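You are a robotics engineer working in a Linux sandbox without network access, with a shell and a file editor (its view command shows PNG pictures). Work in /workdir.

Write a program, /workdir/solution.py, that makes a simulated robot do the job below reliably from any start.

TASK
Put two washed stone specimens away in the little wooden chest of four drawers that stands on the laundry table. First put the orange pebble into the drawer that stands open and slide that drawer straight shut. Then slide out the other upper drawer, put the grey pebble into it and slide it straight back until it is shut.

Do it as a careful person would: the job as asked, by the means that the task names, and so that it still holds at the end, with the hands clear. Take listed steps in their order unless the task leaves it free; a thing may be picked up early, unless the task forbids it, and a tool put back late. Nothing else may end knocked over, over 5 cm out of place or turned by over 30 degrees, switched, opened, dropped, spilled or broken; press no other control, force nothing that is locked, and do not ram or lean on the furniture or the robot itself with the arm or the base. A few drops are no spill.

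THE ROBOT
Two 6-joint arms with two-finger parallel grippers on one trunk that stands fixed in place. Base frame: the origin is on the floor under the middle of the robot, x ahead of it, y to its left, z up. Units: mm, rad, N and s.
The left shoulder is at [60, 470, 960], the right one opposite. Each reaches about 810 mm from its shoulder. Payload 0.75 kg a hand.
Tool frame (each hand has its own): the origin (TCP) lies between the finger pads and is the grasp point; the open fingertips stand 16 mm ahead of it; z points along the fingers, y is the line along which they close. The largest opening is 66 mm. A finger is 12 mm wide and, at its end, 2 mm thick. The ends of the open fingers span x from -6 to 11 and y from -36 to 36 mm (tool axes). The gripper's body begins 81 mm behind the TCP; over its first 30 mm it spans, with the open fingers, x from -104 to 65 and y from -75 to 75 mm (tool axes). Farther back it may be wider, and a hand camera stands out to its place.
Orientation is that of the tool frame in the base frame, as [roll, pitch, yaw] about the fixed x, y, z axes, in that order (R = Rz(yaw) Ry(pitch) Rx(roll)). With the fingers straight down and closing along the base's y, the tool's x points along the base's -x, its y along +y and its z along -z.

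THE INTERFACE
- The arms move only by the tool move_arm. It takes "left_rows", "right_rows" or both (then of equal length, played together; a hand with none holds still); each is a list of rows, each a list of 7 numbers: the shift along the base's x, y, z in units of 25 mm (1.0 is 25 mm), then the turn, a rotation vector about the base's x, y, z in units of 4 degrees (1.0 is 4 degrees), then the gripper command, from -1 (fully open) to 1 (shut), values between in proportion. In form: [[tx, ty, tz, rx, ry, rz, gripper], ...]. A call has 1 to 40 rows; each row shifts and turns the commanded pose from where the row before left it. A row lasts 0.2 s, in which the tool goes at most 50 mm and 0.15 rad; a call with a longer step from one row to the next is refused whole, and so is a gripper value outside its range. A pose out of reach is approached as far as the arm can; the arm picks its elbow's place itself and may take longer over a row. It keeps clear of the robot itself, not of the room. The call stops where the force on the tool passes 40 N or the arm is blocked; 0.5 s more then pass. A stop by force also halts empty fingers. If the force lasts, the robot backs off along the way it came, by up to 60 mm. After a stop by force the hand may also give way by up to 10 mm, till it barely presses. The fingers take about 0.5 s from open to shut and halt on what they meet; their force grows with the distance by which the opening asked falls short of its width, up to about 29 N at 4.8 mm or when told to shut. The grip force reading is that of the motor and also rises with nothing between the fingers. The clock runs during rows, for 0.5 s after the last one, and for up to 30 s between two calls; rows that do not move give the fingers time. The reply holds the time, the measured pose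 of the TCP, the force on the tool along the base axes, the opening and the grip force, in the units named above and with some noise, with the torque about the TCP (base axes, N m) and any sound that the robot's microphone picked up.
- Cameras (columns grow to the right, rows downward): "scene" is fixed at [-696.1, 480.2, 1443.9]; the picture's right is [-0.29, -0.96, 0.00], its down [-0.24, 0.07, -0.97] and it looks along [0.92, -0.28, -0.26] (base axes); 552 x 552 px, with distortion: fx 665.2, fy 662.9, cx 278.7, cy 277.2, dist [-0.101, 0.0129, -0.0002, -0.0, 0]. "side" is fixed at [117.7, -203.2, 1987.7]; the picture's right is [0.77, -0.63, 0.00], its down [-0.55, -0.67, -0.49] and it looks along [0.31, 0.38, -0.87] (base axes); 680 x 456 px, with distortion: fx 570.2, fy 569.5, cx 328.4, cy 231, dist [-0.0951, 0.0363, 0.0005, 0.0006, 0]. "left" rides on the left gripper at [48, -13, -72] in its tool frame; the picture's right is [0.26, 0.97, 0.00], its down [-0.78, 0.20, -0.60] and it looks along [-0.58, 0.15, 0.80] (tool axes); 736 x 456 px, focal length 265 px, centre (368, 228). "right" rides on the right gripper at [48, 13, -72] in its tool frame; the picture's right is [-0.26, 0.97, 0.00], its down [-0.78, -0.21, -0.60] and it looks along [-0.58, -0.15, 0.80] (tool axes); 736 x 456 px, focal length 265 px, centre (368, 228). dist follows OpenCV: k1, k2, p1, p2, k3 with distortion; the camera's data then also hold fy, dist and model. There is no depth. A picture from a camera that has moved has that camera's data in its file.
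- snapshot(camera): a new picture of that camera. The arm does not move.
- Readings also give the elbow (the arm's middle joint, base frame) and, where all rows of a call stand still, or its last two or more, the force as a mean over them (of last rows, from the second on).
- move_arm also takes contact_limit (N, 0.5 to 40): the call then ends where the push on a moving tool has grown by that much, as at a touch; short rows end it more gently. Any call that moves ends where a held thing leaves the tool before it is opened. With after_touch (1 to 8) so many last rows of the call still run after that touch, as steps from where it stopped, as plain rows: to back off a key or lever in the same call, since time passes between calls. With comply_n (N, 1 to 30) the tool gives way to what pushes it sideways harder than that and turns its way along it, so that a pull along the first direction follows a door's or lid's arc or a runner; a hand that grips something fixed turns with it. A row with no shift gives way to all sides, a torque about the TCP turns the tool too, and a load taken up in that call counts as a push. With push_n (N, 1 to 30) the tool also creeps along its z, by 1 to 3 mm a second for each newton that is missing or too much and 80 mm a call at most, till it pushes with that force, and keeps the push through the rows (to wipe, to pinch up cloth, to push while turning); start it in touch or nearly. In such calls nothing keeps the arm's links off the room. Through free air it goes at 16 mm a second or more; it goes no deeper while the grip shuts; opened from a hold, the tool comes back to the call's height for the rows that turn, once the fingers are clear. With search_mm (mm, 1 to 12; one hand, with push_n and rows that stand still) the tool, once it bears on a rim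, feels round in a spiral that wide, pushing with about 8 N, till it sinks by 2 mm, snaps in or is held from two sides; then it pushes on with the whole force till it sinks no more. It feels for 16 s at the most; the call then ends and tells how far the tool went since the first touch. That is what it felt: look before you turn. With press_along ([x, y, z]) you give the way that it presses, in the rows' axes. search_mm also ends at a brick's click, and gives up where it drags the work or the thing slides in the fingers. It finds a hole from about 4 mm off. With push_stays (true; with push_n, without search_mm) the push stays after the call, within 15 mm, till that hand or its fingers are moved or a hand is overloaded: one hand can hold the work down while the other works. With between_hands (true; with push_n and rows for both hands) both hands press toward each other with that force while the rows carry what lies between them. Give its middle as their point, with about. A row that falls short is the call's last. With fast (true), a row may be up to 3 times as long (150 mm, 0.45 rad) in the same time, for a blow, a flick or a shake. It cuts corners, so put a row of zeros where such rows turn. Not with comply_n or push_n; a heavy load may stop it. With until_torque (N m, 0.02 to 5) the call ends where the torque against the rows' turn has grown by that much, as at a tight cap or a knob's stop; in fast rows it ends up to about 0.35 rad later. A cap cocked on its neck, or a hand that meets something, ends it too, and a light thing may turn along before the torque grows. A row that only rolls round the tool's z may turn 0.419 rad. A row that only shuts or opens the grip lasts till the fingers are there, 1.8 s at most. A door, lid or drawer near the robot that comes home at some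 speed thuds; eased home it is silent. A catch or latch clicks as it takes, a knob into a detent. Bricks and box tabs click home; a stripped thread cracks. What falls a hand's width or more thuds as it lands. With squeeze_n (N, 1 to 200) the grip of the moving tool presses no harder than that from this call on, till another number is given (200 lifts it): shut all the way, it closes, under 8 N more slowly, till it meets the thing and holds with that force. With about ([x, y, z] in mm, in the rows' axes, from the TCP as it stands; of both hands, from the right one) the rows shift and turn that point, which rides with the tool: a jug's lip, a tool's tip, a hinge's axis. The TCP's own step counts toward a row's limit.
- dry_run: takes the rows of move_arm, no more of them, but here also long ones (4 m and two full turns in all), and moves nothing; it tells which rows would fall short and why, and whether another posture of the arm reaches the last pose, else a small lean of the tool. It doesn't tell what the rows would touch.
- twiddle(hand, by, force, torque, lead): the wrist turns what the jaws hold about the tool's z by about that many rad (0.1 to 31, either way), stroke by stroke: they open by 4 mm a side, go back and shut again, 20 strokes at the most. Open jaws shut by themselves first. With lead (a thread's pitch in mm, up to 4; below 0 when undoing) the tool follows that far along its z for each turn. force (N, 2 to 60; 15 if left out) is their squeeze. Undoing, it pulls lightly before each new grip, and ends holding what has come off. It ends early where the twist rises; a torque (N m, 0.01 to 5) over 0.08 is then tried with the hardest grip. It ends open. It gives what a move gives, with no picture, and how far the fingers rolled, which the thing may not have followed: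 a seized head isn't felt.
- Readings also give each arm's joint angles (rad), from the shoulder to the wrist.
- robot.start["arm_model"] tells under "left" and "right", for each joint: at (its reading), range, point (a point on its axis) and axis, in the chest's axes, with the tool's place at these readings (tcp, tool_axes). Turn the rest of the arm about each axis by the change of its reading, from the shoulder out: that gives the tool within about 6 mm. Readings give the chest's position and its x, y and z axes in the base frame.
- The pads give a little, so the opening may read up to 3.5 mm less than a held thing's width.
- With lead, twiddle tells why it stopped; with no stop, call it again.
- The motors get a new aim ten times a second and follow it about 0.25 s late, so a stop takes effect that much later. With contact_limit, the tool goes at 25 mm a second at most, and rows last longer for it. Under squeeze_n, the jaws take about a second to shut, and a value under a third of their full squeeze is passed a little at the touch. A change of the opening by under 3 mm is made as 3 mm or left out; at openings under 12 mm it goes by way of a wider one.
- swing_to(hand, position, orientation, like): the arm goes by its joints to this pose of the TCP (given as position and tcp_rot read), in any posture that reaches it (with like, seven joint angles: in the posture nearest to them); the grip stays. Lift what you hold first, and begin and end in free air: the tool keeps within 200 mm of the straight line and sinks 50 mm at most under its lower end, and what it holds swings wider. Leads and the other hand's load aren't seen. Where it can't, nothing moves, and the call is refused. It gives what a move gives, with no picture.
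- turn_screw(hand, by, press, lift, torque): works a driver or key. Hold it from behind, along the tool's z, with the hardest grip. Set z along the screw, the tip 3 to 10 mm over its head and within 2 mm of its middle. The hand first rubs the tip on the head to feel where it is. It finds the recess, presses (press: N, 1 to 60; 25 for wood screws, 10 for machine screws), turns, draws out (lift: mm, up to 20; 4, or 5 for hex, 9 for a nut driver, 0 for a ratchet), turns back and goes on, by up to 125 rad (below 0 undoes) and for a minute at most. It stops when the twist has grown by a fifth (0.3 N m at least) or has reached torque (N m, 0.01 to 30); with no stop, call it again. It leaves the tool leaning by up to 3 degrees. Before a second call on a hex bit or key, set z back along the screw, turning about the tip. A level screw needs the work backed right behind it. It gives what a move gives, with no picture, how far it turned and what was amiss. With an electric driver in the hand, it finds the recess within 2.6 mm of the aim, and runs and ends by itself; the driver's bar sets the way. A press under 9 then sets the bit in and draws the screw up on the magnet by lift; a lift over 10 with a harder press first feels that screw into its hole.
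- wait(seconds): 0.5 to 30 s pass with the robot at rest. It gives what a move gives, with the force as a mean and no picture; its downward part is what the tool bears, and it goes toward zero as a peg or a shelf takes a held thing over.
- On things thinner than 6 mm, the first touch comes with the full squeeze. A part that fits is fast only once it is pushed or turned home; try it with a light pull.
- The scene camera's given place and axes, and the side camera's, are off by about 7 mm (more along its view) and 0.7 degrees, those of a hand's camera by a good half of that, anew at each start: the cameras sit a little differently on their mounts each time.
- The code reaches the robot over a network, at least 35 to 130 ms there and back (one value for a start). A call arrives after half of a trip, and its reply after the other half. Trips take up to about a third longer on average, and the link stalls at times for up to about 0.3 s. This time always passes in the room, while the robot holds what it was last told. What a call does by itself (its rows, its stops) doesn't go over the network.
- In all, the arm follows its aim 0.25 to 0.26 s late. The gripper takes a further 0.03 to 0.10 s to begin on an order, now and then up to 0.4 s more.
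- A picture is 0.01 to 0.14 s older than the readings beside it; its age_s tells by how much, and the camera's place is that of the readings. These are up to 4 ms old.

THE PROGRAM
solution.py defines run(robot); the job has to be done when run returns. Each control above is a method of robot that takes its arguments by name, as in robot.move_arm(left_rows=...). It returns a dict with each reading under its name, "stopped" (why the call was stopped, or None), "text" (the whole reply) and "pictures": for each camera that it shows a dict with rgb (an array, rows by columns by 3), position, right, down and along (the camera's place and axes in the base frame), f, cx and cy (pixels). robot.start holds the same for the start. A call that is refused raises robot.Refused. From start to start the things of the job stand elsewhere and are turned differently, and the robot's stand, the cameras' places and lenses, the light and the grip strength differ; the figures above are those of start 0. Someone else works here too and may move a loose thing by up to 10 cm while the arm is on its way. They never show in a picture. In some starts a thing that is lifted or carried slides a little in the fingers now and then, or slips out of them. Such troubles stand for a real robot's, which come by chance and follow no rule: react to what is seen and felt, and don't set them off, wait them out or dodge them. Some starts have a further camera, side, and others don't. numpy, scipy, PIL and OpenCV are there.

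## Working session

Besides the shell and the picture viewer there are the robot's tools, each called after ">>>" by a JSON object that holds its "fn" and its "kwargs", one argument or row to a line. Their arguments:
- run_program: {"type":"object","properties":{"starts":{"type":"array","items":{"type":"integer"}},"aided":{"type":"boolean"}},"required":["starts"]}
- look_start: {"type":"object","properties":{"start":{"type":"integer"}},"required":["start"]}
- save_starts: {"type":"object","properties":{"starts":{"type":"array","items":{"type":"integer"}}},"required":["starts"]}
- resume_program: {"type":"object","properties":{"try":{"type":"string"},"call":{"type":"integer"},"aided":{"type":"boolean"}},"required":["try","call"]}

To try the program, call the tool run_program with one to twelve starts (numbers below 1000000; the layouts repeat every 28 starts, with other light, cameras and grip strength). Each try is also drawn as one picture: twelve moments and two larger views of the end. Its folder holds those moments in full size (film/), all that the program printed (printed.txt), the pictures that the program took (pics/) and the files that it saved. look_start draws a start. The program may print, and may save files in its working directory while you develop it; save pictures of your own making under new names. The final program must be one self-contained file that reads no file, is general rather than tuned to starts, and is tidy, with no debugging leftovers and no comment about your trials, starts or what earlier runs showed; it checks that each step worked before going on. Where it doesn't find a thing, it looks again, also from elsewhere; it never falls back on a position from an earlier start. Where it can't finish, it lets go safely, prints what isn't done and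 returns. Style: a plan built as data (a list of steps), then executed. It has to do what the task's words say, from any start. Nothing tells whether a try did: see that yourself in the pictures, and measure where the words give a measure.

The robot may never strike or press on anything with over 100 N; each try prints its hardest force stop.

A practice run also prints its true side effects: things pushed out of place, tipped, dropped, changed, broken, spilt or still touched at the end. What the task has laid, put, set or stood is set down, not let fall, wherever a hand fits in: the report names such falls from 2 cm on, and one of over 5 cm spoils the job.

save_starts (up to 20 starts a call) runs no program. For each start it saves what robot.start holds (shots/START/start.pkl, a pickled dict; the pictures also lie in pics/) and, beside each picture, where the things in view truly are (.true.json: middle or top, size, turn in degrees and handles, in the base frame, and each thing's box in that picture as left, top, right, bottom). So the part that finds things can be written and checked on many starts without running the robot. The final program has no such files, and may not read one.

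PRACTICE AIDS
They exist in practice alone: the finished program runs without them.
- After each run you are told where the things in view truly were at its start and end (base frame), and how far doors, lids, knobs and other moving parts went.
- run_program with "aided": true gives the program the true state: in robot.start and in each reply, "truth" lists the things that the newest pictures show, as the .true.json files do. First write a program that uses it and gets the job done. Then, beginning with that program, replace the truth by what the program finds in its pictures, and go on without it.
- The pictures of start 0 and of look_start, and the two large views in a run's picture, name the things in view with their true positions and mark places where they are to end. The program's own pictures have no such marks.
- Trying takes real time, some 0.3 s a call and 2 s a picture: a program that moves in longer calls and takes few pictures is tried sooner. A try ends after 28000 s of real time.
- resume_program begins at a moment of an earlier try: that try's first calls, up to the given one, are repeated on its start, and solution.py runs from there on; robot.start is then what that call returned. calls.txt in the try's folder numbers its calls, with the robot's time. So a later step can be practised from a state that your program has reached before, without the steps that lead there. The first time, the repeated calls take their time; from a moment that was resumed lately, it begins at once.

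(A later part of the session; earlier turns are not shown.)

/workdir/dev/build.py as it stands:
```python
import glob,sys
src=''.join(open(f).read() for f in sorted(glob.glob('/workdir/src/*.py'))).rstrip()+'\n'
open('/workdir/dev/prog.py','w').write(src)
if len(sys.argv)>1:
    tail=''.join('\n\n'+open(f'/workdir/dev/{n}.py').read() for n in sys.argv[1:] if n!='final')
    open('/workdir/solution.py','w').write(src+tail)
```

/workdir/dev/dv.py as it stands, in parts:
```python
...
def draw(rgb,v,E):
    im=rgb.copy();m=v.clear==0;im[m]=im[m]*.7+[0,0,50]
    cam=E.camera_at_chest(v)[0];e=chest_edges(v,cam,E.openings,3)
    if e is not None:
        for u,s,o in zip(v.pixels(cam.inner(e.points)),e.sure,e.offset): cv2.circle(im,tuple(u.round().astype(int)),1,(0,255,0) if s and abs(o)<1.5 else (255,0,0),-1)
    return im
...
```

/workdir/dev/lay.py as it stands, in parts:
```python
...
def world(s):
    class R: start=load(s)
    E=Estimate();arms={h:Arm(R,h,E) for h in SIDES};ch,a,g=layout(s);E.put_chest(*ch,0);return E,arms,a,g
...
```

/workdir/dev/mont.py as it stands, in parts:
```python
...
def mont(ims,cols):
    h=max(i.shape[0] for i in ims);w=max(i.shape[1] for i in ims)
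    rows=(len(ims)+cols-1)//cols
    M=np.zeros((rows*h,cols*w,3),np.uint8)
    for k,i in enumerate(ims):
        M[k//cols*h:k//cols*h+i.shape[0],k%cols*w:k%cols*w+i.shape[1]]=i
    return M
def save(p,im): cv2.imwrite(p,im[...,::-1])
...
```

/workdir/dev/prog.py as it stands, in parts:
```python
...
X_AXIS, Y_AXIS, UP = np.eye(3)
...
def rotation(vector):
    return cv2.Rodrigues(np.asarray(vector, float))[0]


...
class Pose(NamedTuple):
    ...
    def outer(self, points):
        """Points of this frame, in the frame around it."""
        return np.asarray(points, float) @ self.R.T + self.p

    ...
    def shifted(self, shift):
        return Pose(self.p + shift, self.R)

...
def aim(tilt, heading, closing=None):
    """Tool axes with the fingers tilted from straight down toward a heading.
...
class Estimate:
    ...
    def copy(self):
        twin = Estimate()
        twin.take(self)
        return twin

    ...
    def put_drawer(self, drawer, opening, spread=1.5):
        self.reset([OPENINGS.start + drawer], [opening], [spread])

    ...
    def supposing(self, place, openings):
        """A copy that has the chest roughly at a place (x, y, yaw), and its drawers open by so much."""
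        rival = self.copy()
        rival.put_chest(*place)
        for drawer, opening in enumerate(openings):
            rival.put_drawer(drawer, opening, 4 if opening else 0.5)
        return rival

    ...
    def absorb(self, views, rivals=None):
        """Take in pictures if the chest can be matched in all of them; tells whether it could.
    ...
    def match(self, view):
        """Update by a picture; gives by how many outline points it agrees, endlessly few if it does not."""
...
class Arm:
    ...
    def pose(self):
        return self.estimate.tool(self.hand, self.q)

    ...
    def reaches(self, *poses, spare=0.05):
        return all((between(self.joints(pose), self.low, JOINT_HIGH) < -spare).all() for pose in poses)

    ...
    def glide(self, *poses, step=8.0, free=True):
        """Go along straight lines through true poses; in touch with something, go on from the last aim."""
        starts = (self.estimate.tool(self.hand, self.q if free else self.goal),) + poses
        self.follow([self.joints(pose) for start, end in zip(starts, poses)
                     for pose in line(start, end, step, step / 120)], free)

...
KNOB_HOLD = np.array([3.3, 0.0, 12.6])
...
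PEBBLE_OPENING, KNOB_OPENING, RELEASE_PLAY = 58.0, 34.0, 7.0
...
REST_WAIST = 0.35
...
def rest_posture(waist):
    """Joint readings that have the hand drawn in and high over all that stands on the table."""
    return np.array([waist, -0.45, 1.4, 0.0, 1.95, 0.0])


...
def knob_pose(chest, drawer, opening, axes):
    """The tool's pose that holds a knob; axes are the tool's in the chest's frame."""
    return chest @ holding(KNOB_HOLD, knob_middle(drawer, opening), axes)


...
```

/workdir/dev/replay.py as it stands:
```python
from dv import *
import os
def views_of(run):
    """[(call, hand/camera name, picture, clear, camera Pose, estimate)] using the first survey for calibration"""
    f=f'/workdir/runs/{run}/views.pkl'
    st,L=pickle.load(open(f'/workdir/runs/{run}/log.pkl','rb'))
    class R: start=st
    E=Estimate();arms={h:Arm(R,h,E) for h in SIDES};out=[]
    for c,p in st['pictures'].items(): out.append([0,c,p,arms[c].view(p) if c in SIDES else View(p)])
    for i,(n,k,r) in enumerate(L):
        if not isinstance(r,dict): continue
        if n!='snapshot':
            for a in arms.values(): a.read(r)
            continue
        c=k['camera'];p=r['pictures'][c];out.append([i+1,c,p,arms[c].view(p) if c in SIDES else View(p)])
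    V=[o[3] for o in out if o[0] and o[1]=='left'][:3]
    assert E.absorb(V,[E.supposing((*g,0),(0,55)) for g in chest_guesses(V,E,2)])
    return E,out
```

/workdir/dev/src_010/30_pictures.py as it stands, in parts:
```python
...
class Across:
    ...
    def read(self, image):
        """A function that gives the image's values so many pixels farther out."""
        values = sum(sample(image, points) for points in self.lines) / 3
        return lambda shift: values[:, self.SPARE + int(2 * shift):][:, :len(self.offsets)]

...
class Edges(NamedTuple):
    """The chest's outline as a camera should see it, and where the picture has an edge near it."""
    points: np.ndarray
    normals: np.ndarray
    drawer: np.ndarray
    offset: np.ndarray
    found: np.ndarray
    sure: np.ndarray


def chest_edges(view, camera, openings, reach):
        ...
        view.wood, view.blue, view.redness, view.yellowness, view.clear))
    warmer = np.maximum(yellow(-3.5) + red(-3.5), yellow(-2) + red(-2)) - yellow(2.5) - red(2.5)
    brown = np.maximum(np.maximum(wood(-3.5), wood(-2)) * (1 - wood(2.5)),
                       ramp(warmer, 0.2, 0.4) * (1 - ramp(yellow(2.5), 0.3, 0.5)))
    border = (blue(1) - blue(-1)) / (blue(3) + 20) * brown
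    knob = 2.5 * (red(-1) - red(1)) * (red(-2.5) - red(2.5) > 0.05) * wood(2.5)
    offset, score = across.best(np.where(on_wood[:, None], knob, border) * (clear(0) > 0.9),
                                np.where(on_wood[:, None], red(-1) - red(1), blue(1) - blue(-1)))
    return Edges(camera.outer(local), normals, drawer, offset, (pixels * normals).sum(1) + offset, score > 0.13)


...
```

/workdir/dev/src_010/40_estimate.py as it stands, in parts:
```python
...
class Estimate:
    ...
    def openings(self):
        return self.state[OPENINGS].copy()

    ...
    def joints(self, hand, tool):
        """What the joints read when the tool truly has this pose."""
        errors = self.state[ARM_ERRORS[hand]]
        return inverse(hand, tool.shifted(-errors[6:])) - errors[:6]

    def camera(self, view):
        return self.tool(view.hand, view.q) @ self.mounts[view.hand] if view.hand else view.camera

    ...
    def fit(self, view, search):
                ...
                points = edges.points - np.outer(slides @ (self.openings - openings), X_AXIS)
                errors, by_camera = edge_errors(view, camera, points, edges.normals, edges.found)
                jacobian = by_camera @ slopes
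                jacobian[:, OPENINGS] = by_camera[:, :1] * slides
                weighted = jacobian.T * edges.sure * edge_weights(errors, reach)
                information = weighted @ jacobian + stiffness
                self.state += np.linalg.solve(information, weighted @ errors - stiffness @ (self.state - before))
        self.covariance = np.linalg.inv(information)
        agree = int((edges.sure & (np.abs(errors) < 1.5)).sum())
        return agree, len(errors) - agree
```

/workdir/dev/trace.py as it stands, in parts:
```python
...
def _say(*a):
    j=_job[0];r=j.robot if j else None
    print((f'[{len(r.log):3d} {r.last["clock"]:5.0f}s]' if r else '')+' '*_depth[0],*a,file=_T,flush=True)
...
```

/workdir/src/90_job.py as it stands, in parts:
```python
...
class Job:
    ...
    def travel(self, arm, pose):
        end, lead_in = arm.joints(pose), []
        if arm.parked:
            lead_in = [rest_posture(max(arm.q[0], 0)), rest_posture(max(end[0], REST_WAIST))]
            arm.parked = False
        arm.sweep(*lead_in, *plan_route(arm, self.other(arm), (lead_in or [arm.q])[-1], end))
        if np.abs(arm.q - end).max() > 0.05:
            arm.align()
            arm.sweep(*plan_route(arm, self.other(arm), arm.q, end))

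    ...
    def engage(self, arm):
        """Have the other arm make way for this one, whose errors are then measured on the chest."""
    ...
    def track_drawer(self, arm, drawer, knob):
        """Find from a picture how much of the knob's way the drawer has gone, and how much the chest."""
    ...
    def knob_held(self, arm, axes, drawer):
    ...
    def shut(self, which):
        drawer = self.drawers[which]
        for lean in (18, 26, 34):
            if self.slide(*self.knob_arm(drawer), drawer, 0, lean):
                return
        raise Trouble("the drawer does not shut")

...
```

```bash
cd /workdir && cat > dev/ed.py <<'E'
def sub(f,a,b):
    f='/workdir/src/'+f;s=open(f).read();assert s.count(a)==1,(f,s.count(a),a);open(f,'w').write(s.replace(a,b))
E
python3 - <<'E'
import sys;sys.path.insert(0,'dev')
from ed import sub
sub('30_pictures.py','''    found: np.ndarray
    sure: np.ndarray
''','''    found: np.ndarray
    sure: np.ndarray
    faint: np.ndarray
''')
sub('30_pictures.py','''    return Edges(camera.outer(local), normals, drawer, offset, (pixels * normals).sum(1) + offset, score > 0.13)''',
'''    found = (pixels * normals).sum(1) + offset
    return Edges(camera.outer(local), normals, drawer, offset, found, score > 0.13, on_wood)''')
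sub('40_estimate.py','''        agree = int((edges.sure & (np.abs(errors) < 1.5)).sum())
        return agree, len(errors) - agree''','''        agree = edges.sure & (np.abs(errors) < 1.5)
        return agree.sum(), np.where(edges.faint, 0.3, 1)[~agree].sum()''')
sub('90_job.py','''            lead_in = [rest_posture(max(arm.q[0], 0)), rest_posture(max(end[0], REST_WAIST))]''',
'''            turned_in = np.r_[max(arm.q[0], REST_WAIST), arm.q[1] - 0.1, arm.q[2:]]
            lead_in = [turned_in, rest_posture(max(end[0], REST_WAIST))]''')
E
cat > dev/x4.py <<'E'
def _truth(j):
    r=j.robot.snapshot(camera='scene');t={x['name']:x for x in r.get('truth',[])}
    if not t: t={x['name']:x for x in j.robot.snapshot(camera='left').get('truth',[])}
    d=t.get('little chest upper left drawer',{});c=t.get('little chest',{})
    return f"now {d.get('now')} at {d.get('centre')} chest {c.get('centre')} yaw {c.get('yaw')} tilt {c.get('tilt')}"
def _pull(j,roll,dip,lean,heading=0):
    arm=j.scout;j.engage(arm);global KNOB_OPENING;KNOB_OPENING=26.
    axes=aim(np.pi/2-np.radians(dip),np.radians(heading))@rotation(UP*np.radians(roll))
    q=arm.joints(knob_pose(j.estimate.chest,0,0,axes));_say('VARIANT',roll,dip,lean,'q',np.round(q,2).tolist())
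    with j.knob_held(arm,axes,0):
        chest=j.estimate.chest;_say('T0',_truth(j))
        for a,b in((1,10),(12,22),(26,40),(44,57)):
            arm.glide(*(knob_pose(chest,0,o,axes).shifted(-lean*UP) for o in(a,b)),step=3,free=False)
            ok=j.track_drawer(arm,0,arm.pose.outer(KNOB_HOLD));_say('T',b,ok,_truth(j))
            if b>20 and (not ok or j.estimate.openings[0]<8): break
    _say('T end',_truth(j));KNOB_OPENING=34.
    if j.estimate.openings[0]>12: j.shut('other')
PLAN=[PLAN[0],PLAN[2],('v1',_pull,(90,14,10)),PLAN[-1]]
ATTEMPTS=2
E
cd dev && python3 build.py && python3 - <<'E'
from lay import *
np.set_printoptions(precision=2)
for s in (13,0,21,4):
  E,arms,a,g=world(s);A=arms['left']
  for roll in (90,-90):
    axes=aim(np.pi/2-np.radians(14),0)@rotation(UP*np.radians(roll))
    P=[knob_pose(E.chest,0,o,axes) for o in(-5,105)]
    print(s,roll,[A.joints(p) for p in P],A.reaches(*P),'cam y',P[0].outer([48,-13,-72])[1]-P[0].p[1])
E
```

```text
13 90 [array([ 0.52,  0.32,  1.83, -2.06,  0.58,  0.7 ]), array([ 0.69,  0.07,  2.19, -2.01,  0.76,  0.77])] True cam y 48.0
13 -90 [array([ 0.5 ,  0.31,  1.84, -2.09,  0.57, -2.42]), array([ 0.68,  0.06,  2.21, -2.03,  0.75, -2.35])] True cam y -48.0
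0 90 [array([ 0.78,  0.38,  1.73, -1.78,  0.78,  0.53]), array([ 1.01,  0.19,  2.03, -1.72,  0.98,  0.62])] True cam y 48.0
0 -90 [array([ 0.77,  0.37,  1.75, -1.8 ,  0.77, -2.6 ]), array([ 1.  ,  0.17,  2.05, -1.73,  0.97, -2.51])] True cam y -48.0
21 90 [array([ 0.85,  0.72,  1.13, -1.5 ,  0.82,  0.16]), array([ 1.03,  0.5 ,  1.53, -1.57,  0.98,  0.39])] True cam y 48.0
21 -90 [array([ 0.84,  0.7 ,  1.17, -1.51,  0.81, -2.96]), array([ 1.02,  0.48,  1.56, -1.59,  0.98, -2.74])] False cam y -48.0
4 90 [array([ 0.69,  0.29,  1.88, -1.91,  0.72,  0.64]), array([ 0.92,  0.08,  2.19, -1.81,  0.92,  0.69])] True cam y 48.0
4 -90 [array([ 0.68,  0.27,  1.9 , -1.93,  0.71, -2.49]), array([ 0.91,  0.06,  2.21, -1.83,  0.91, -2.44])] True cam y -48.0
```

```bash
cd /workdir
python3 dev/build.py trace x4 log
```

```text
(no output)
```

>>> {"fn": "run_program", "kwargs": {
  "starts": [69,13,41,0,3,9],
  "aided": true
}}

```text
start 69: the program ran to its end; ended at 82 s after 53 calls; force stops 0; side effects: none; picture: runs/012_start69/film.png
truly, at the start (base frame, mm): agate pebble middle [361.0, -184.0, 910.0], turned 145.0 degrees; upper right drawer of the little chest top [603.0, 166.0, 980.0], turned -90.0 degrees; little chest upper right drawer middle [602.0, 166.0, 1001.0], slid to 55.0 (shut 0.0, open 55.0); little chest upper left drawer middle [657.0, 273.0, 1001.0], slid to 0.0 (shut 0.0, open 55.0); granite pebble middle [541.0, 250.0, 915.0], turned -113.0 degrees; upper left drawer of the little chest top [658.0, 273.0, 980.0], turned -90.0 degrees; spray bottle trigger middle [400.0, -303.0, 1125.0], turned to -0.0 degrees (shut 0.0, open 20.0); spray bottle middle [400.0, -340.0, 1035.0], turned -90.0 degrees; mussel shell middle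 [539.0, -185.0, 910.0], turned -90.0 degrees
truly, at the end (base frame, mm): agate pebble middle [361.0, -184.0, 910.0], turned 145.0 degrees; little chest upper right drawer middle [647.0, 167.0, 1001.0], slid to 0.0 (shut 0.0, open 55.0); little chest upper left drawer middle [636.0, 274.0, 1001.0], slid to 4.8 (shut 0.0, open 55.0); granite pebble middle [541.0, 250.0, 915.0], turned -113.0 degrees; upper left drawer of the little chest top [637.0, 274.0, 980.0], turned -87.0 degrees; spray bottle trigger middle [400.0, -303.0, 1125.0], turned to -0.0 degrees (shut 0.0, open 20.0); spray bottle middle [400.0, -340.0, 1035.0], turned -90.0 degrees; mussel shell middle [539.0, -185.0, 910.0], turned -90.0 degrees
truly, parts that move: little chest upper right drawer slides from 0 (shut) to 55 (open) mm: 55 at the start, -0 to 55 on the way, 0 at the end; little chest upper left drawer slides from 0 (shut) to 55 (open) mm: 0 at the start, 0 to 4.8 on the way, 4.8 at the end; spray bottle trigger turns from 0 (shut) to 20 (open) degrees: -0 at the start, -0 to -0 on the way, -0 at the end; little chest lower left drawer slides from 0 (shut) to 55 (open) mm: 0 at the start, 0 to 0 on the way, 0 at the end; little chest lower right drawer slides from 0 (shut) to 55 (open) mm: 0 at the start, 0 to 0 on the way, 0 at the end; laundry table left drawer slides from 0 (shut) to 270 (open) mm: 0 at the start, 0 to 0 on the way, 0 at the end; laundry table right drawer slides from 0 (shut) to 270 (open) mm: 0 at the start, 0 to 0 on the way, 0 at the end; iron heat dial turns from 0 (shut) to 270 (open) degrees: 0 at the start, 0 to 0 on the way, 0 at the end
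Done: both pebbles are in their drawers, and the drawers are shut.
real 275 s

start 13: the program ran to its end; ended at 104 s after 74 calls; force stops 0; side effects: none; picture: runs/012_start13/film.png
truly, at the start (base frame, mm): agate pebble middle [361.0, -184.0, 910.0], turned 145.0 degrees; upper right drawer of the little chest top [603.0, 166.0, 980.0], turned -90.0 degrees; little chest upper right drawer middle [602.0, 166.0, 1001.0], slid to 55.0 (shut 0.0, open 55.0); little chest upper left drawer middle [657.0, 273.0, 1001.0], slid to 0.0 (shut 0.0, open 55.0); granite pebble middle [541.0, 250.0, 915.0], turned -113.0 degrees; upper left drawer of the little chest top [658.0, 273.0, 980.0], turned -90.0 degrees; spray bottle trigger middle [400.0, -303.0, 1125.0], turned to -0.0 degrees (shut 0.0, open 20.0); spray bottle middle [400.0, -340.0, 1035.0], turned -90.0 degrees; fuse box cover middle [380.0, 734.0, 1357.0], turned to -0.0 degrees (shut 0.0, open 100.0); fuse box main breaker middle [264.0, 750.0, 1381.0], turned to 28.0 degrees (shut -28.0, open 28.0); laundry table left drawer middle [466.0, 432.0, 798.0], slid to 0.0 (shut 0.0, open 270.0); mussel shell middle [539.0, -185.0, 910.0], turned -90.0 degrees
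truly, at the end (base frame, mm): agate pebble middle [361.0, -184.0, 910.0], turned 145.0 degrees; upper right drawer of the little chest top [662.0, 164.0, 980.0], turned -90.0 degrees; little chest upper right drawer middle [661.0, 164.0, 1001.0], slid to 0.0 (shut 0.0, open 55.0); little chest upper left drawer middle [660.0, 271.0, 1001.0], slid to 0.0 (shut 0.0, open 55.0); granite pebble middle [541.0, 250.0, 915.0], turned -113.0 degrees; upper left drawer of the little chest top [661.0, 271.0, 980.0], turned -90.0 degrees; spray bottle trigger middle [400.0, -303.0, 1125.0], turned to -0.0 degrees (shut 0.0, open 20.0); spray bottle middle [400.0, -340.0, 1035.0], turned -90.0 degrees; fuse box cover middle [380.0, 734.0, 1357.0], turned to -0.0 degrees (shut 0.0, open 100.0); fuse box main breaker middle [264.0, 750.0, 1381.0], turned to 28.0 degrees (shut -28.0, open 28.0); mussel shell middle [539.0, -185.0, 910.0], turned -90.0 degrees
truly, parts that move: little chest upper right drawer slides from 0 (shut) to 55 (open) mm: 55 at the start, -0 to 55 on the way, 0 at the end; little chest upper left drawer slides from 0 (shut) to 55 (open) mm: 0 at the start, 0 to 55 on the way, 0 at the end; spray bottle trigger turns from 0 (shut) to 20 (open) degrees: -0 at the start, -0 to -0 on the way, -0 at the end; fuse box cover turns from 0 (shut) to 100 (open) degrees: -0 at the start, -0 to -0 on the way, -0 at the end; fuse box main breaker turns from -28 (shut) to 28 (open) degrees: 28 at the start, 28 to 28 on the way, 28 at the end; laundry table left drawer slides from 0 (shut) to 270 (open) mm: 0 at the start, 0 to 0 on the way, 0 at the end; little chest lower left drawer slides from 0 (shut) to 55 (open) mm: 0 at the start, 0 to 0 on the way, 0 at the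 end; little chest lower right drawer slides from 0 (shut) to 55 (open) mm: 0 at the start, 0 to 0 on the way, 0 at the end
Done: both pebbles are in their drawers, and the drawers are shut.
real 382 s

start 41: the program ran to its end; ended at 99 s after 70 calls; force stops 0; side effects: none; picture: runs/012_start41/film.png
truly, at the start (base frame, mm): agate pebble middle [361.0, -184.0, 910.0], turned 145.0 degrees; upper right drawer of the little chest top [603.0, 166.0, 980.0], turned -90.0 degrees; little chest upper right drawer middle [602.0, 166.0, 1001.0], slid to 55.0 (shut 0.0, open 55.0); little chest upper left drawer middle [657.0, 273.0, 1001.0], slid to 0.0 (shut 0.0, open 55.0); granite pebble middle [541.0, 250.0, 915.0], turned -113.0 degrees; upper left drawer of the little chest top [658.0, 273.0, 980.0], turned -90.0 degrees; spray bottle trigger middle [400.0, -303.0, 1125.0], turned to -0.0 degrees (shut 0.0, open 20.0); spray bottle middle [400.0, -340.0, 1035.0], turned -90.0 degrees; laundry table left drawer middle [466.0, 432.0, 798.0], slid to 0.0 (shut 0.0, open 270.0); mussel shell middle [539.0, -185.0, 910.0], turned -90.0 degrees
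truly, at the end (base frame, mm): agate pebble middle [361.0, -184.0, 910.0], turned 145.0 degrees; upper right drawer of the little chest top [663.0, 163.0, 980.0], turned -90.0 degrees; little chest upper right drawer middle [662.0, 163.0, 1001.0], slid to 0.0 (shut 0.0, open 55.0); little chest upper left drawer middle [662.0, 270.0, 1001.0], slid to 0.0 (shut 0.0, open 55.0); granite pebble middle [541.0, 250.0, 915.0], turned -113.0 degrees; upper left drawer of the little chest top [662.0, 270.0, 980.0], turned -90.0 degrees; spray bottle trigger middle [400.0, -303.0, 1125.0], turned to -0.0 degrees (shut 0.0, open 20.0); spray bottle middle [400.0, -340.0, 1035.0], turned -90.0 degrees; mussel shell middle [539.0, -185.0, 910.0], turned -90.0 degrees
truly, parts that move: little chest upper right drawer slides from 0 (shut) to 55 (open) mm: 55 at the start, -0 to 55 on the way, 0 at the end; little chest upper left drawer slides from 0 (shut) to 55 (open) mm: 0 at the start, 0 to 55 on the way, 0 at the end; spray bottle trigger turns from 0 (shut) to 20 (open) degrees: -0 at the start, -0 to -0 on the way, -0 at the end; laundry table left drawer slides from 0 (shut) to 270 (open) mm: 0 at the start, 0 to 0 on the way, 0 at the end; little chest lower left drawer slides from 0 (shut) to 55 (open) mm: 0 at the start, 0 to 0 on the way, 0 at the end; little chest lower right drawer slides from 0 (shut) to 55 (open) mm: 0 at the start, 0 to 0 on the way, 0 at the end; laundry table right drawer slides from 0 (shut) to 270 (open) mm: 0 at the start, 0 to 0 on the way, 0 at the end; iron heat dial turns from 0 (shut) to 270 (open) degrees: 0 at the start, 0 to 0 on the way, 0 at the end
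Done: both pebbles are in their drawers, and the drawers are shut.
real 383 s

start 0: the program ran to its end; ended at 108 s after 72 calls; force stops 0; side effects: none; picture: runs/012_start0/film.png
truly, at the start (base frame, mm): agate pebble middle [370.0, 155.0, 910.0], turned 155.0 degrees; upper right drawer of the little chest top [553.0, 66.0, 980.0], turned -90.0 degrees; little chest upper right drawer middle [552.0, 66.0, 1001.0], slid to 55.0 (shut 0.0, open 55.0); little chest upper left drawer middle [607.0, 173.0, 1001.0], slid to 0.0 (shut 0.0, open 55.0); granite pebble middle [395.0, 313.0, 915.0], turned -36.0 degrees; upper left drawer of the little chest top [608.0, 173.0, 980.0], turned -90.0 degrees; spray bottle trigger middle [350.0, -403.0, 1125.0], turned to -0.0 degrees (shut 0.0, open 20.0); spray bottle middle [350.0, -440.0, 1035.0], turned -90.0 degrees; iron heat dial middle [650.0, -315.0, 979.0], turned to 0.0 degrees (shut 0.0, open 270.0); fuse box cover middle [330.0, 634.0, 1357.0], turned to -0.0 degrees (shut 0.0, open 100.0); iron middle [650.0, -300.0, 976.0], turned -90.0 degrees; little chest middle [613.0, 120.0, 975.0], turned -90.0 degrees; fuse box main breaker middle [214.0, 650.0, 1381.0], turned to 28.0 degrees (shut -28.0, open 28.0); fuse box sockets breaker middle [258.0, 655.0, 1379.0], turned to 28.0 degrees (shut -28.0, open 28.0)
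truly, at the end (base frame, mm): agate pebble middle [370.0, 155.0, 910.0], turned 155.0 degrees; upper right drawer of the little chest top [613.0, 62.0, 980.0], turned -90.0 degrees; little chest upper right drawer middle [612.0, 62.0, 1001.0], slid to 0.0 (shut 0.0, open 55.0); little chest upper left drawer middle [611.0, 169.0, 1001.0], slid to 0.0 (shut 0.0, open 55.0); granite pebble middle [395.0, 313.0, 915.0], turned -36.0 degrees; upper left drawer of the little chest top [612.0, 169.0, 980.0], turned -90.0 degrees; spray bottle trigger middle [350.0, -403.0, 1125.0], turned to -0.0 degrees (shut 0.0, open 20.0); spray bottle middle [350.0, -440.0, 1035.0], turned -90.0 degrees; fuse box cover middle [330.0, 634.0, 1357.0], turned to -0.0 degrees (shut 0.0, open 100.0); fuse box sockets breaker middle [258.0, 655.0, 1379.0], turned to 28.0 degrees (shut -28.0, open 28.0); fuse box lights breaker middle [240.0, 655.0, 1379.0], turned to 28.0 degrees (shut -28.0, open 28.0); fuse box main breaker middle [214.0, 650.0, 1381.0], turned to 28.0 degrees (shut -28.0, open 28.0); iron heat dial middle [650.0, -315.0, 979.0], turned to 0.0 degrees (shut 0.0, open 270.0); iron middle [650.0, -300.0, 976.0], turned -90.0 degrees
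truly, parts that move: little chest upper right drawer slides from 0 (shut) to 55 (open) mm: 55 at the start, -0 to 55 on the way, 0 at the end; little chest upper left drawer slides from 0 (shut) to 55 (open) mm: 0 at the start, 0 to 55 on the way, 0 at the end; spray bottle trigger turns from 0 (shut) to 20 (open) degrees: -0 at the start, -0 to -0 on the way, -0 at the end; iron heat dial turns from 0 (shut) to 270 (open) degrees: 0 at the start, 0 to 0 on the way, 0 at the end; fuse box cover turns from 0 (shut) to 100 (open) degrees: -0 at the start, -0 to -0 on the way, -0 at the end; fuse box main breaker turns from -28 (shut) to 28 (open) degrees: 28 at the start, 28 to 28 on the way, 28 at the end; fuse box sockets breaker turns from -28 (shut) to 28 (open) degrees: 28 at the start, 28 to 28 on the way, 28 at the end; little chest lower left drawer slides from 0 (shut) to 55 (open) mm: 0 at the start, 0 to 0 on the way, 0 at the end
Done: both pebbles are in their drawers, and the drawers are shut.
real 393 s

start 3: the program ran to its end; ended at 104 s after 71 calls; force stops 0; side effects: none; picture: runs/012_start3/film.png
truly, at the start (base frame, mm): agate pebble middle [387.0, 4.0, 910.0], turned 30.0 degrees; upper right drawer of the little chest top [553.0, 66.0, 980.0], turned -90.0 degrees; little chest upper right drawer middle [552.0, 66.0, 1001.0], slid to 55.0 (shut 0.0, open 55.0); little chest upper left drawer middle [607.0, 173.0, 1001.0], slid to 0.0 (shut 0.0, open 55.0); granite pebble middle [362.0, 232.0, 915.0], turned -103.0 degrees; upper left drawer of the little chest top [608.0, 173.0, 980.0], turned -90.0 degrees; spray bottle trigger middle [350.0, -403.0, 1125.0], turned to -0.0 degrees (shut 0.0, open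 20.0); spray bottle middle [350.0, -440.0, 1035.0], turned -90.0 degrees; fuse box cover middle [330.0, 634.0, 1357.0], turned to -0.0 degrees (shut 0.0, open 100.0); fuse box sockets breaker middle [258.0, 655.0, 1379.0], turned to 28.0 degrees (shut -28.0, open 28.0); fuse box lights breaker middle [240.0, 655.0, 1379.0], turned to 28.0 degrees (shut -28.0, open 28.0); fuse box main breaker middle [214.0, 650.0, 1381.0], turned to 28.0 degrees (shut -28.0, open 28.0); mussel shell middle [372.0, -128.0, 910.0], turned -90.0 degrees; iron middle [650.0, -300.0, 976.0], turned -90.0 degrees
truly, at the end (base frame, mm): agate pebble middle [387.0, 4.0, 910.0], turned 30.0 degrees; upper right drawer of the little chest top [608.0, 64.0, 980.0], turned -89.0 degrees; little chest upper right drawer middle [607.0, 64.0, 1001.0], slid to 0.0 (shut 0.0, open 55.0); little chest upper left drawer middle [605.0, 171.0, 1001.0], slid to 0.0 (shut 0.0, open 55.0); granite pebble middle [362.0, 232.0, 915.0], turned -103.0 degrees; upper left drawer of the little chest top [606.0, 171.0, 980.0], turned -89.0 degrees; spray bottle trigger middle [350.0, -403.0, 1125.0], turned to -0.0 degrees (shut 0.0, open 20.0); spray bottle middle [350.0, -440.0, 1035.0], turned -90.0 degrees; fuse box cover middle [330.0, 634.0, 1357.0], turned to -0.0 degrees (shut 0.0, open 100.0); fuse box sockets breaker middle [258.0, 655.0, 1379.0], turned to 28.0 degrees (shut -28.0, open 28.0); fuse box lights breaker middle [240.0, 655.0, 1379.0], turned to 28.0 degrees (shut -28.0, open 28.0); fuse box main breaker middle [214.0, 650.0, 1381.0], turned to 28.0 degrees (shut -28.0, open 28.0); mussel shell middle [372.0, -128.0, 910.0], turned -90.0 degrees; iron middle [650.0, -300.0, 976.0],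 turned -90.0 degrees
truly, parts that move: little chest upper right drawer slides from 0 (shut) to 55 (open) mm: 55 at the start, -0 to 55 on the way, 0 at the end; little chest upper left drawer slides from 0 (shut) to 55 (open) mm: 0 at the start, 0 to 48.8 on the way, 0 at the end; spray bottle trigger turns from 0 (shut) to 20 (open) degrees: -0 at the start, -0 to -0 on the way, -0 at the end; fuse box cover turns from 0 (shut) to 100 (open) degrees: -0 at the start, -0 to -0 on the way, -0 at the end; fuse box sockets breaker turns from -28 (shut) to 28 (open) degrees: 28 at the start, 28 to 28 on the way, 28 at the end; fuse box lights breaker turns from -28 (shut) to 28 (open) degrees: 28 at the start, 28 to 28 on the way, 28 at the end; fuse box main breaker turns from -28 (shut) to 28 (open) degrees: 28 at the start, 28 to 28 on the way, 28 at the end; little chest lower left drawer slides from 0 (shut) to 55 (open) mm: 0 at the start, 0 to 0 on the way, 0 at the end
Done: both pebbles are in their drawers, and the drawers are shut.
real 387 s

start 9: the program ran to its end; ended at 71 s after 47 calls; force stops 0; side effects: none; picture: runs/012_start9/film.png
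truly, at the start (base frame, mm): agate pebble middle [395.0, 56.0, 910.0], turned 160.0 degrees; upper right drawer of the little chest top [603.0, 66.0, 980.0], turned -90.0 degrees; little chest upper right drawer middle [602.0, 66.0, 1001.0], slid to 55.0 (shut 0.0, open 55.0); little chest upper left drawer middle [657.0, 173.0, 1001.0], slid to 0.0 (shut 0.0, open 55.0); granite pebble middle [436.0, 220.0, 915.0], turned 58.0 degrees; upper left drawer of the little chest top [658.0, 173.0, 980.0], turned -90.0 degrees; spray bottle trigger middle [400.0, -403.0, 1125.0], turned to -0.0 degrees (shut 0.0, open 20.0); spray bottle middle [400.0, -440.0, 1035.0], turned -90.0 degrees; laundry table left drawer middle [466.0, 332.0, 798.0], slid to 0.0 (shut 0.0, open 270.0)
truly, at the end (base frame, mm): agate pebble middle [395.0, 56.0, 910.0], turned 160.0 degrees; upper right drawer of the little chest top [643.0, 70.0, 980.0], turned -87.0 degrees; little chest upper right drawer middle [643.0, 70.0, 1001.0], slid to 0.1 (shut 0.0, open 55.0); little chest upper left drawer middle [636.0, 177.0, 1001.0], slid to 1.2 (shut 0.0, open 55.0); granite pebble middle [436.0, 220.0, 915.0], turned 58.0 degrees; upper left drawer of the little chest top [637.0, 177.0, 980.0], turned -87.0 degrees; spray bottle trigger middle [400.0, -403.0, 1125.0], turned to -0.0 degrees (shut 0.0, open 20.0); spray bottle middle [400.0, -440.0, 1035.0], turned -90.0 degrees
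truly, parts that move: little chest upper right drawer slides from 0 (shut) to 55 (open) mm: 55 at the start, -0 to 55 on the way, 0.1 at the end; little chest upper left drawer slides from 0 (shut) to 55 (open) mm: 0 at the start, 0 to 1.2 on the way, 1.2 at the end; spray bottle trigger turns from 0 (shut) to 20 (open) degrees: -0 at the start, -0 to -0 on the way, -0 at the end; laundry table left drawer slides from 0 (shut) to 270 (open) mm: 0 at the start, 0 to 0 on the way, 0 at the end; little chest lower left drawer slides from 0 (shut) to 55 (open) mm: 0 at the start, 0 to 0 on the way, 0 at the end; little chest lower right drawer slides from 0 (shut) to 55 (open) mm: 0 at the start, 0 to 0 on the way, 0 at the end; laundry table right drawer slides from 0 (shut) to 270 (open) mm: 0 at the start, 0 to 0 on the way, 0 at the end; iron heat dial turns from 0 (shut) to 270 (open) degrees: 0 at the start, 0 to 0 on the way, 0 at the end
Done: both pebbles are in their drawers, and the drawers are shut.
real 243 s
```

```bash
cd /workdir
for s in 69 9 3 13; do echo == $s; awk '/VARIANT/{p=1} p' runs/012_start$s/trace.txt | grep "\] T\|touch\|open_to left 0" | cut -c13-135 | sed 's/ => None//;s/- follow left touch//' | awk '/T end/{print;exit} {print}'; done
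```

```text
== 69
 - open_to left 0 lag [-1.3 -0.8 -1.2 -0.2 -0.2 -0.2] w 12.0 F [1.7, -2.3, -2.4] q2 1.81
 T0 now 0.0 at [659.0, 272.0, 1002.0] chest [665.0, 219.0, 976.0] yaw -89.0 tilt 1
  lag [-0.4 -0.4 -9.5  0.3  1.2  0.3] w 11.8 F [16.9, -6.2, -0.6] q2 1.86
 T 10 True now 3.6 at [649.0, 272.0, 1001.0] chest [659.0, 219.0, 975.0] yaw -88.0 tilt 0
  lag [-0.4 -0.6 -9.6  0.1  1.4  0.2] w 11.8 F [16.5, -6.6, -0.7] q2 1.91
 T 22 True now 4.7 at [637.0, 274.0, 1001.0] chest [649.0, 221.0, 975.0] yaw -87.0 tilt 0
  lag [ 0.5 -0.  -0.2 -0.1  0.1  0.2] w 11.8 F [12.2, -8.3, 0.6] q2 1.91
 T end now 4.8 at [636.0, 274.0, 1001.0] chest [649.0, 221.0, 975.0] yaw -87.0 tilt 0
== 9
 - open_to left 0 lag [-0.3  0.4  0.1  0.1  0.1  0.2] w 11.9 F [-10.3, 7.2, 0.8] q2 1.55
 T0 now -0.0 at [658.0, 172.0, 1002.0] chest [663.0, 119.0, 975.0] yaw -90.0 tilt 1
  lag [-1.5 -1.  -8.9  0.1  1.1 -0.1] w 11.7 F [17.9, -10.6, -1.2] q2 1.59
 T 10 True now 1.0 at [649.0, 174.0, 1001.0] chest [656.0, 121.0, 975.0] yaw -89.0 tilt 0
  lag [-1.9 -2.1 -9.2  0.3  1.  -0.3] w 11.7 F [16.6, -10.2, -1.4] q2 1.64
 T 22 True now 1.1 at [637.0, 177.0, 1001.0] chest [646.0, 123.0, 975.0] yaw -87.0 tilt 0
  lag [-0.2 -0.4 -0.7  0.1  0.2  0. ] w 11.6 F [0.1, -1.3, -8.7] q2 1.64
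 T end now 1.2 at [636.0, 177.0, 1001.0] chest [645.0, 124.0, 975.0] yaw -87.0 tilt 0
== 3
 - open_to left 0 lag [-0.7  0.5  0.1 -0.3  0.1 -0.1] w 11.9 F [-10.7, 11.9, 2.0] q2 1.73
 T0 now -0.0 at [608.0, 172.0, 1002.0] chest [613.0, 119.0, 975.0] yaw -90.0 tilt 0
  lag [-2.7 -0.1 -9.5  0.1  1.2  0.2] w 11.6 F [15.9, -12.2, -1.6] q2 1.77
 T 10 True now 6.5 at [600.0, 172.0, 1001.0] chest [612.0, 119.0, 975.0] yaw -89.0 tilt 0
  lag [-1.8 -0.1 -9.5  0.2  1.3  0.3] w 11.6 F [16.0, -13.7, 0.2] q2 1.81
 T 22 True now 17.5 at [587.0, 172.0, 1001.0] chest [611.0, 119.0, 975.0] yaw -89.0 tilt 0
  lag [-2.8 -0.1 -9.5  0.2  1.2 -0.1] w 11.6 F [15.6, -11.7, -0.9] q2 1.85
 T 40 True now 32.2 at [570.0, 173.0, 1001.0] chest [609.0, 120.0, 975.0] yaw -89.0 tilt 0
  lag [-2.7  0.1 -8.9  0.2  1.2 -0. ] w 11.6 F [15.4, -12.1, 0.4] q2 1.90
 T 57 True now 48.6 at [553.0, 172.0, 1001.0] chest [608.0, 120.0, 975.0] yaw -89.0 tilt 0
  lag [-0.2 -0.4 -2.   0.2  0.1 -0.2] w 11.6 F [-1.1, 2.3, -8.1] q2 1.90
 T end now 48.8 at [553.0, 173.0, 1001.0] chest [608.0, 120.0, 975.0] yaw -89.0 tilt 0
== 13
 - open_to left 0 lag [ 0.2 -0.8  0.   0.2 -0.2  0. ] w 12.0 F [11.6, -5.7, -0.2] q2 1.81
 T0 now 0.1 at [659.0, 272.0, 1002.0] chest [665.0, 219.0, 975.0] yaw -89.0 tilt 0
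  lag [-2.5 -0.8 -8.5 -0.2  1.3  0. ] w 11.5 F [14.8, -5.5, -0.1] q2 1.85
 T 10 True now 6.3 at [652.0, 272.0, 1001.0] chest [664.0, 219.0, 975.0] yaw -89.0 tilt 0
  lag [-2.5 -0.7 -8.7 -0.1  1.3  0. ] w 11.5 F [14.8, -7.0, 0.3] q2 1.89
 T 22 True now 18.6 at [640.0, 272.0, 1001.0] chest [664.0, 219.0, 975.0] yaw -89.0 tilt 0
  lag [-1.5 -0.7 -8.7 -0.2  1.4  0. ] w 11.5 F [13.6, -6.1, -0.9] q2 1.96
 T 40 True now 37.4 at [621.0, 272.0, 1001.0] chest [664.0, 219.0, 975.0] yaw -89.0 tilt 0
  lag [-0.4 -0.9 -8.5  0.1  1.5  0.1] w 11.5 F [15.7, -6.4, 1.1] q2 2.02
 T 57 True now 55.0 at [603.0, 272.0, 1001.0] chest [664.0, 219.0, 975.0] yaw -89.0 tilt 0
  lag [-0.6 -0.2 -1.4 -0.1  0.3  0.3] w 11.5 F [11.1, -10.1, -0.3] q2 2.03
 T end now 55.0 at [603.0, 272.0, 1001.0] chest [663.0, 219.0, 975.0] yaw -89.0 tilt 0
```

```bash
cd /workdir/dev && cat > t16.py <<'E'
from replay import *
import re
ims=[]
for run in ('012_start69','012_start9','012_start13','012_start3'):
    E,O=views_of(run);tr=open(f'../runs/{run}/trace.txt').read();tr=tr[tr.index('VARIANT'):]
    tr=tr[:tr.index('T end')]
    L=[(int(m[1]),float(m[2]),float(m[3]),float(m[4])) for m in re.finditer(r'\[ *(\d+).*(?:check_chest|track_drawer).*chest \[ *([\d.]+) +([\d.]+).*yaw ([-\d.]+)',tr)]
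    out=run
    for c,x,y,yaw in L[:2]+L[2:3]+L[-1:]:
        v,p=[(o[3],o[2]) for o in O if o[0]==c][0];out+=f' |{c}'
        for o in (0,4,8,12):
            T=E.supposing((x,y,np.radians(yaw)),(o,0));T.put_drawer(0,o,4);T.put_drawer(1,0,.3);n=T.match(v);out+=f' {T.openings[0]:.1f}({n:.0f})'
        if run[-2:]=='69' and c!=L[1][0] or run[-2:]=='13' and c==L[-1][0]:
            T=E.copy();T.absorb([v],[E.supposing((x,y,np.radians(yaw)),(o,0)) for o in(0,4,55)]);ims.append(cv2.resize(draw(np.clip(p['rgb']*1.3,0,255).astype('u1'),v,T),None,fx=.75,fy=.75))
    print(out)
save('out.png',mont(ims,2))
E
python3 t16.py
```

```text
012_start69 |32 0.3(211) 0.6(210) 6.5(185) 11.4(175) |34 -0.0(240) 0.2(238) 9.1(205) 11.0(206) |43 1.3(172) 3.2(187) 8.3(171) 11.3(171) |51 3.9(199) 5.1(203) 5.6(202) 11.8(178)
012_start9 |29 0.6(207) 0.9(207) 6.9(185) 11.3(180) |31 0.5(230) 0.7(232) 7.1(205) 10.9(199) |37 0.6(172) 3.9(156) 7.8(154) 12.0(153) |45 1.6(192) 2.0(189) 8.0(166) 11.6(162)
012_start13 |31 1.0(185) 1.5(185) 7.3(161) 11.6(157) |33 0.4(216) 0.7(214) 7.4(189) 10.9(186) |40 0.6(177) 6.0(193) 6.1(192) 11.0(177) |54 0.0(135) 4.0(135) 8.0(135) 12.0(134)
012_start3 |32 0.8(210) 1.0(210) 7.7(188) 11.1(185) |34 0.6(225) 0.7(225) 7.3(198) 10.7(197) |39 0.4(181) 5.1(200) 6.1(204) 11.4(182) |53 0.0(146) 4.0(146) 8.0(146) 12.0(146)
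```

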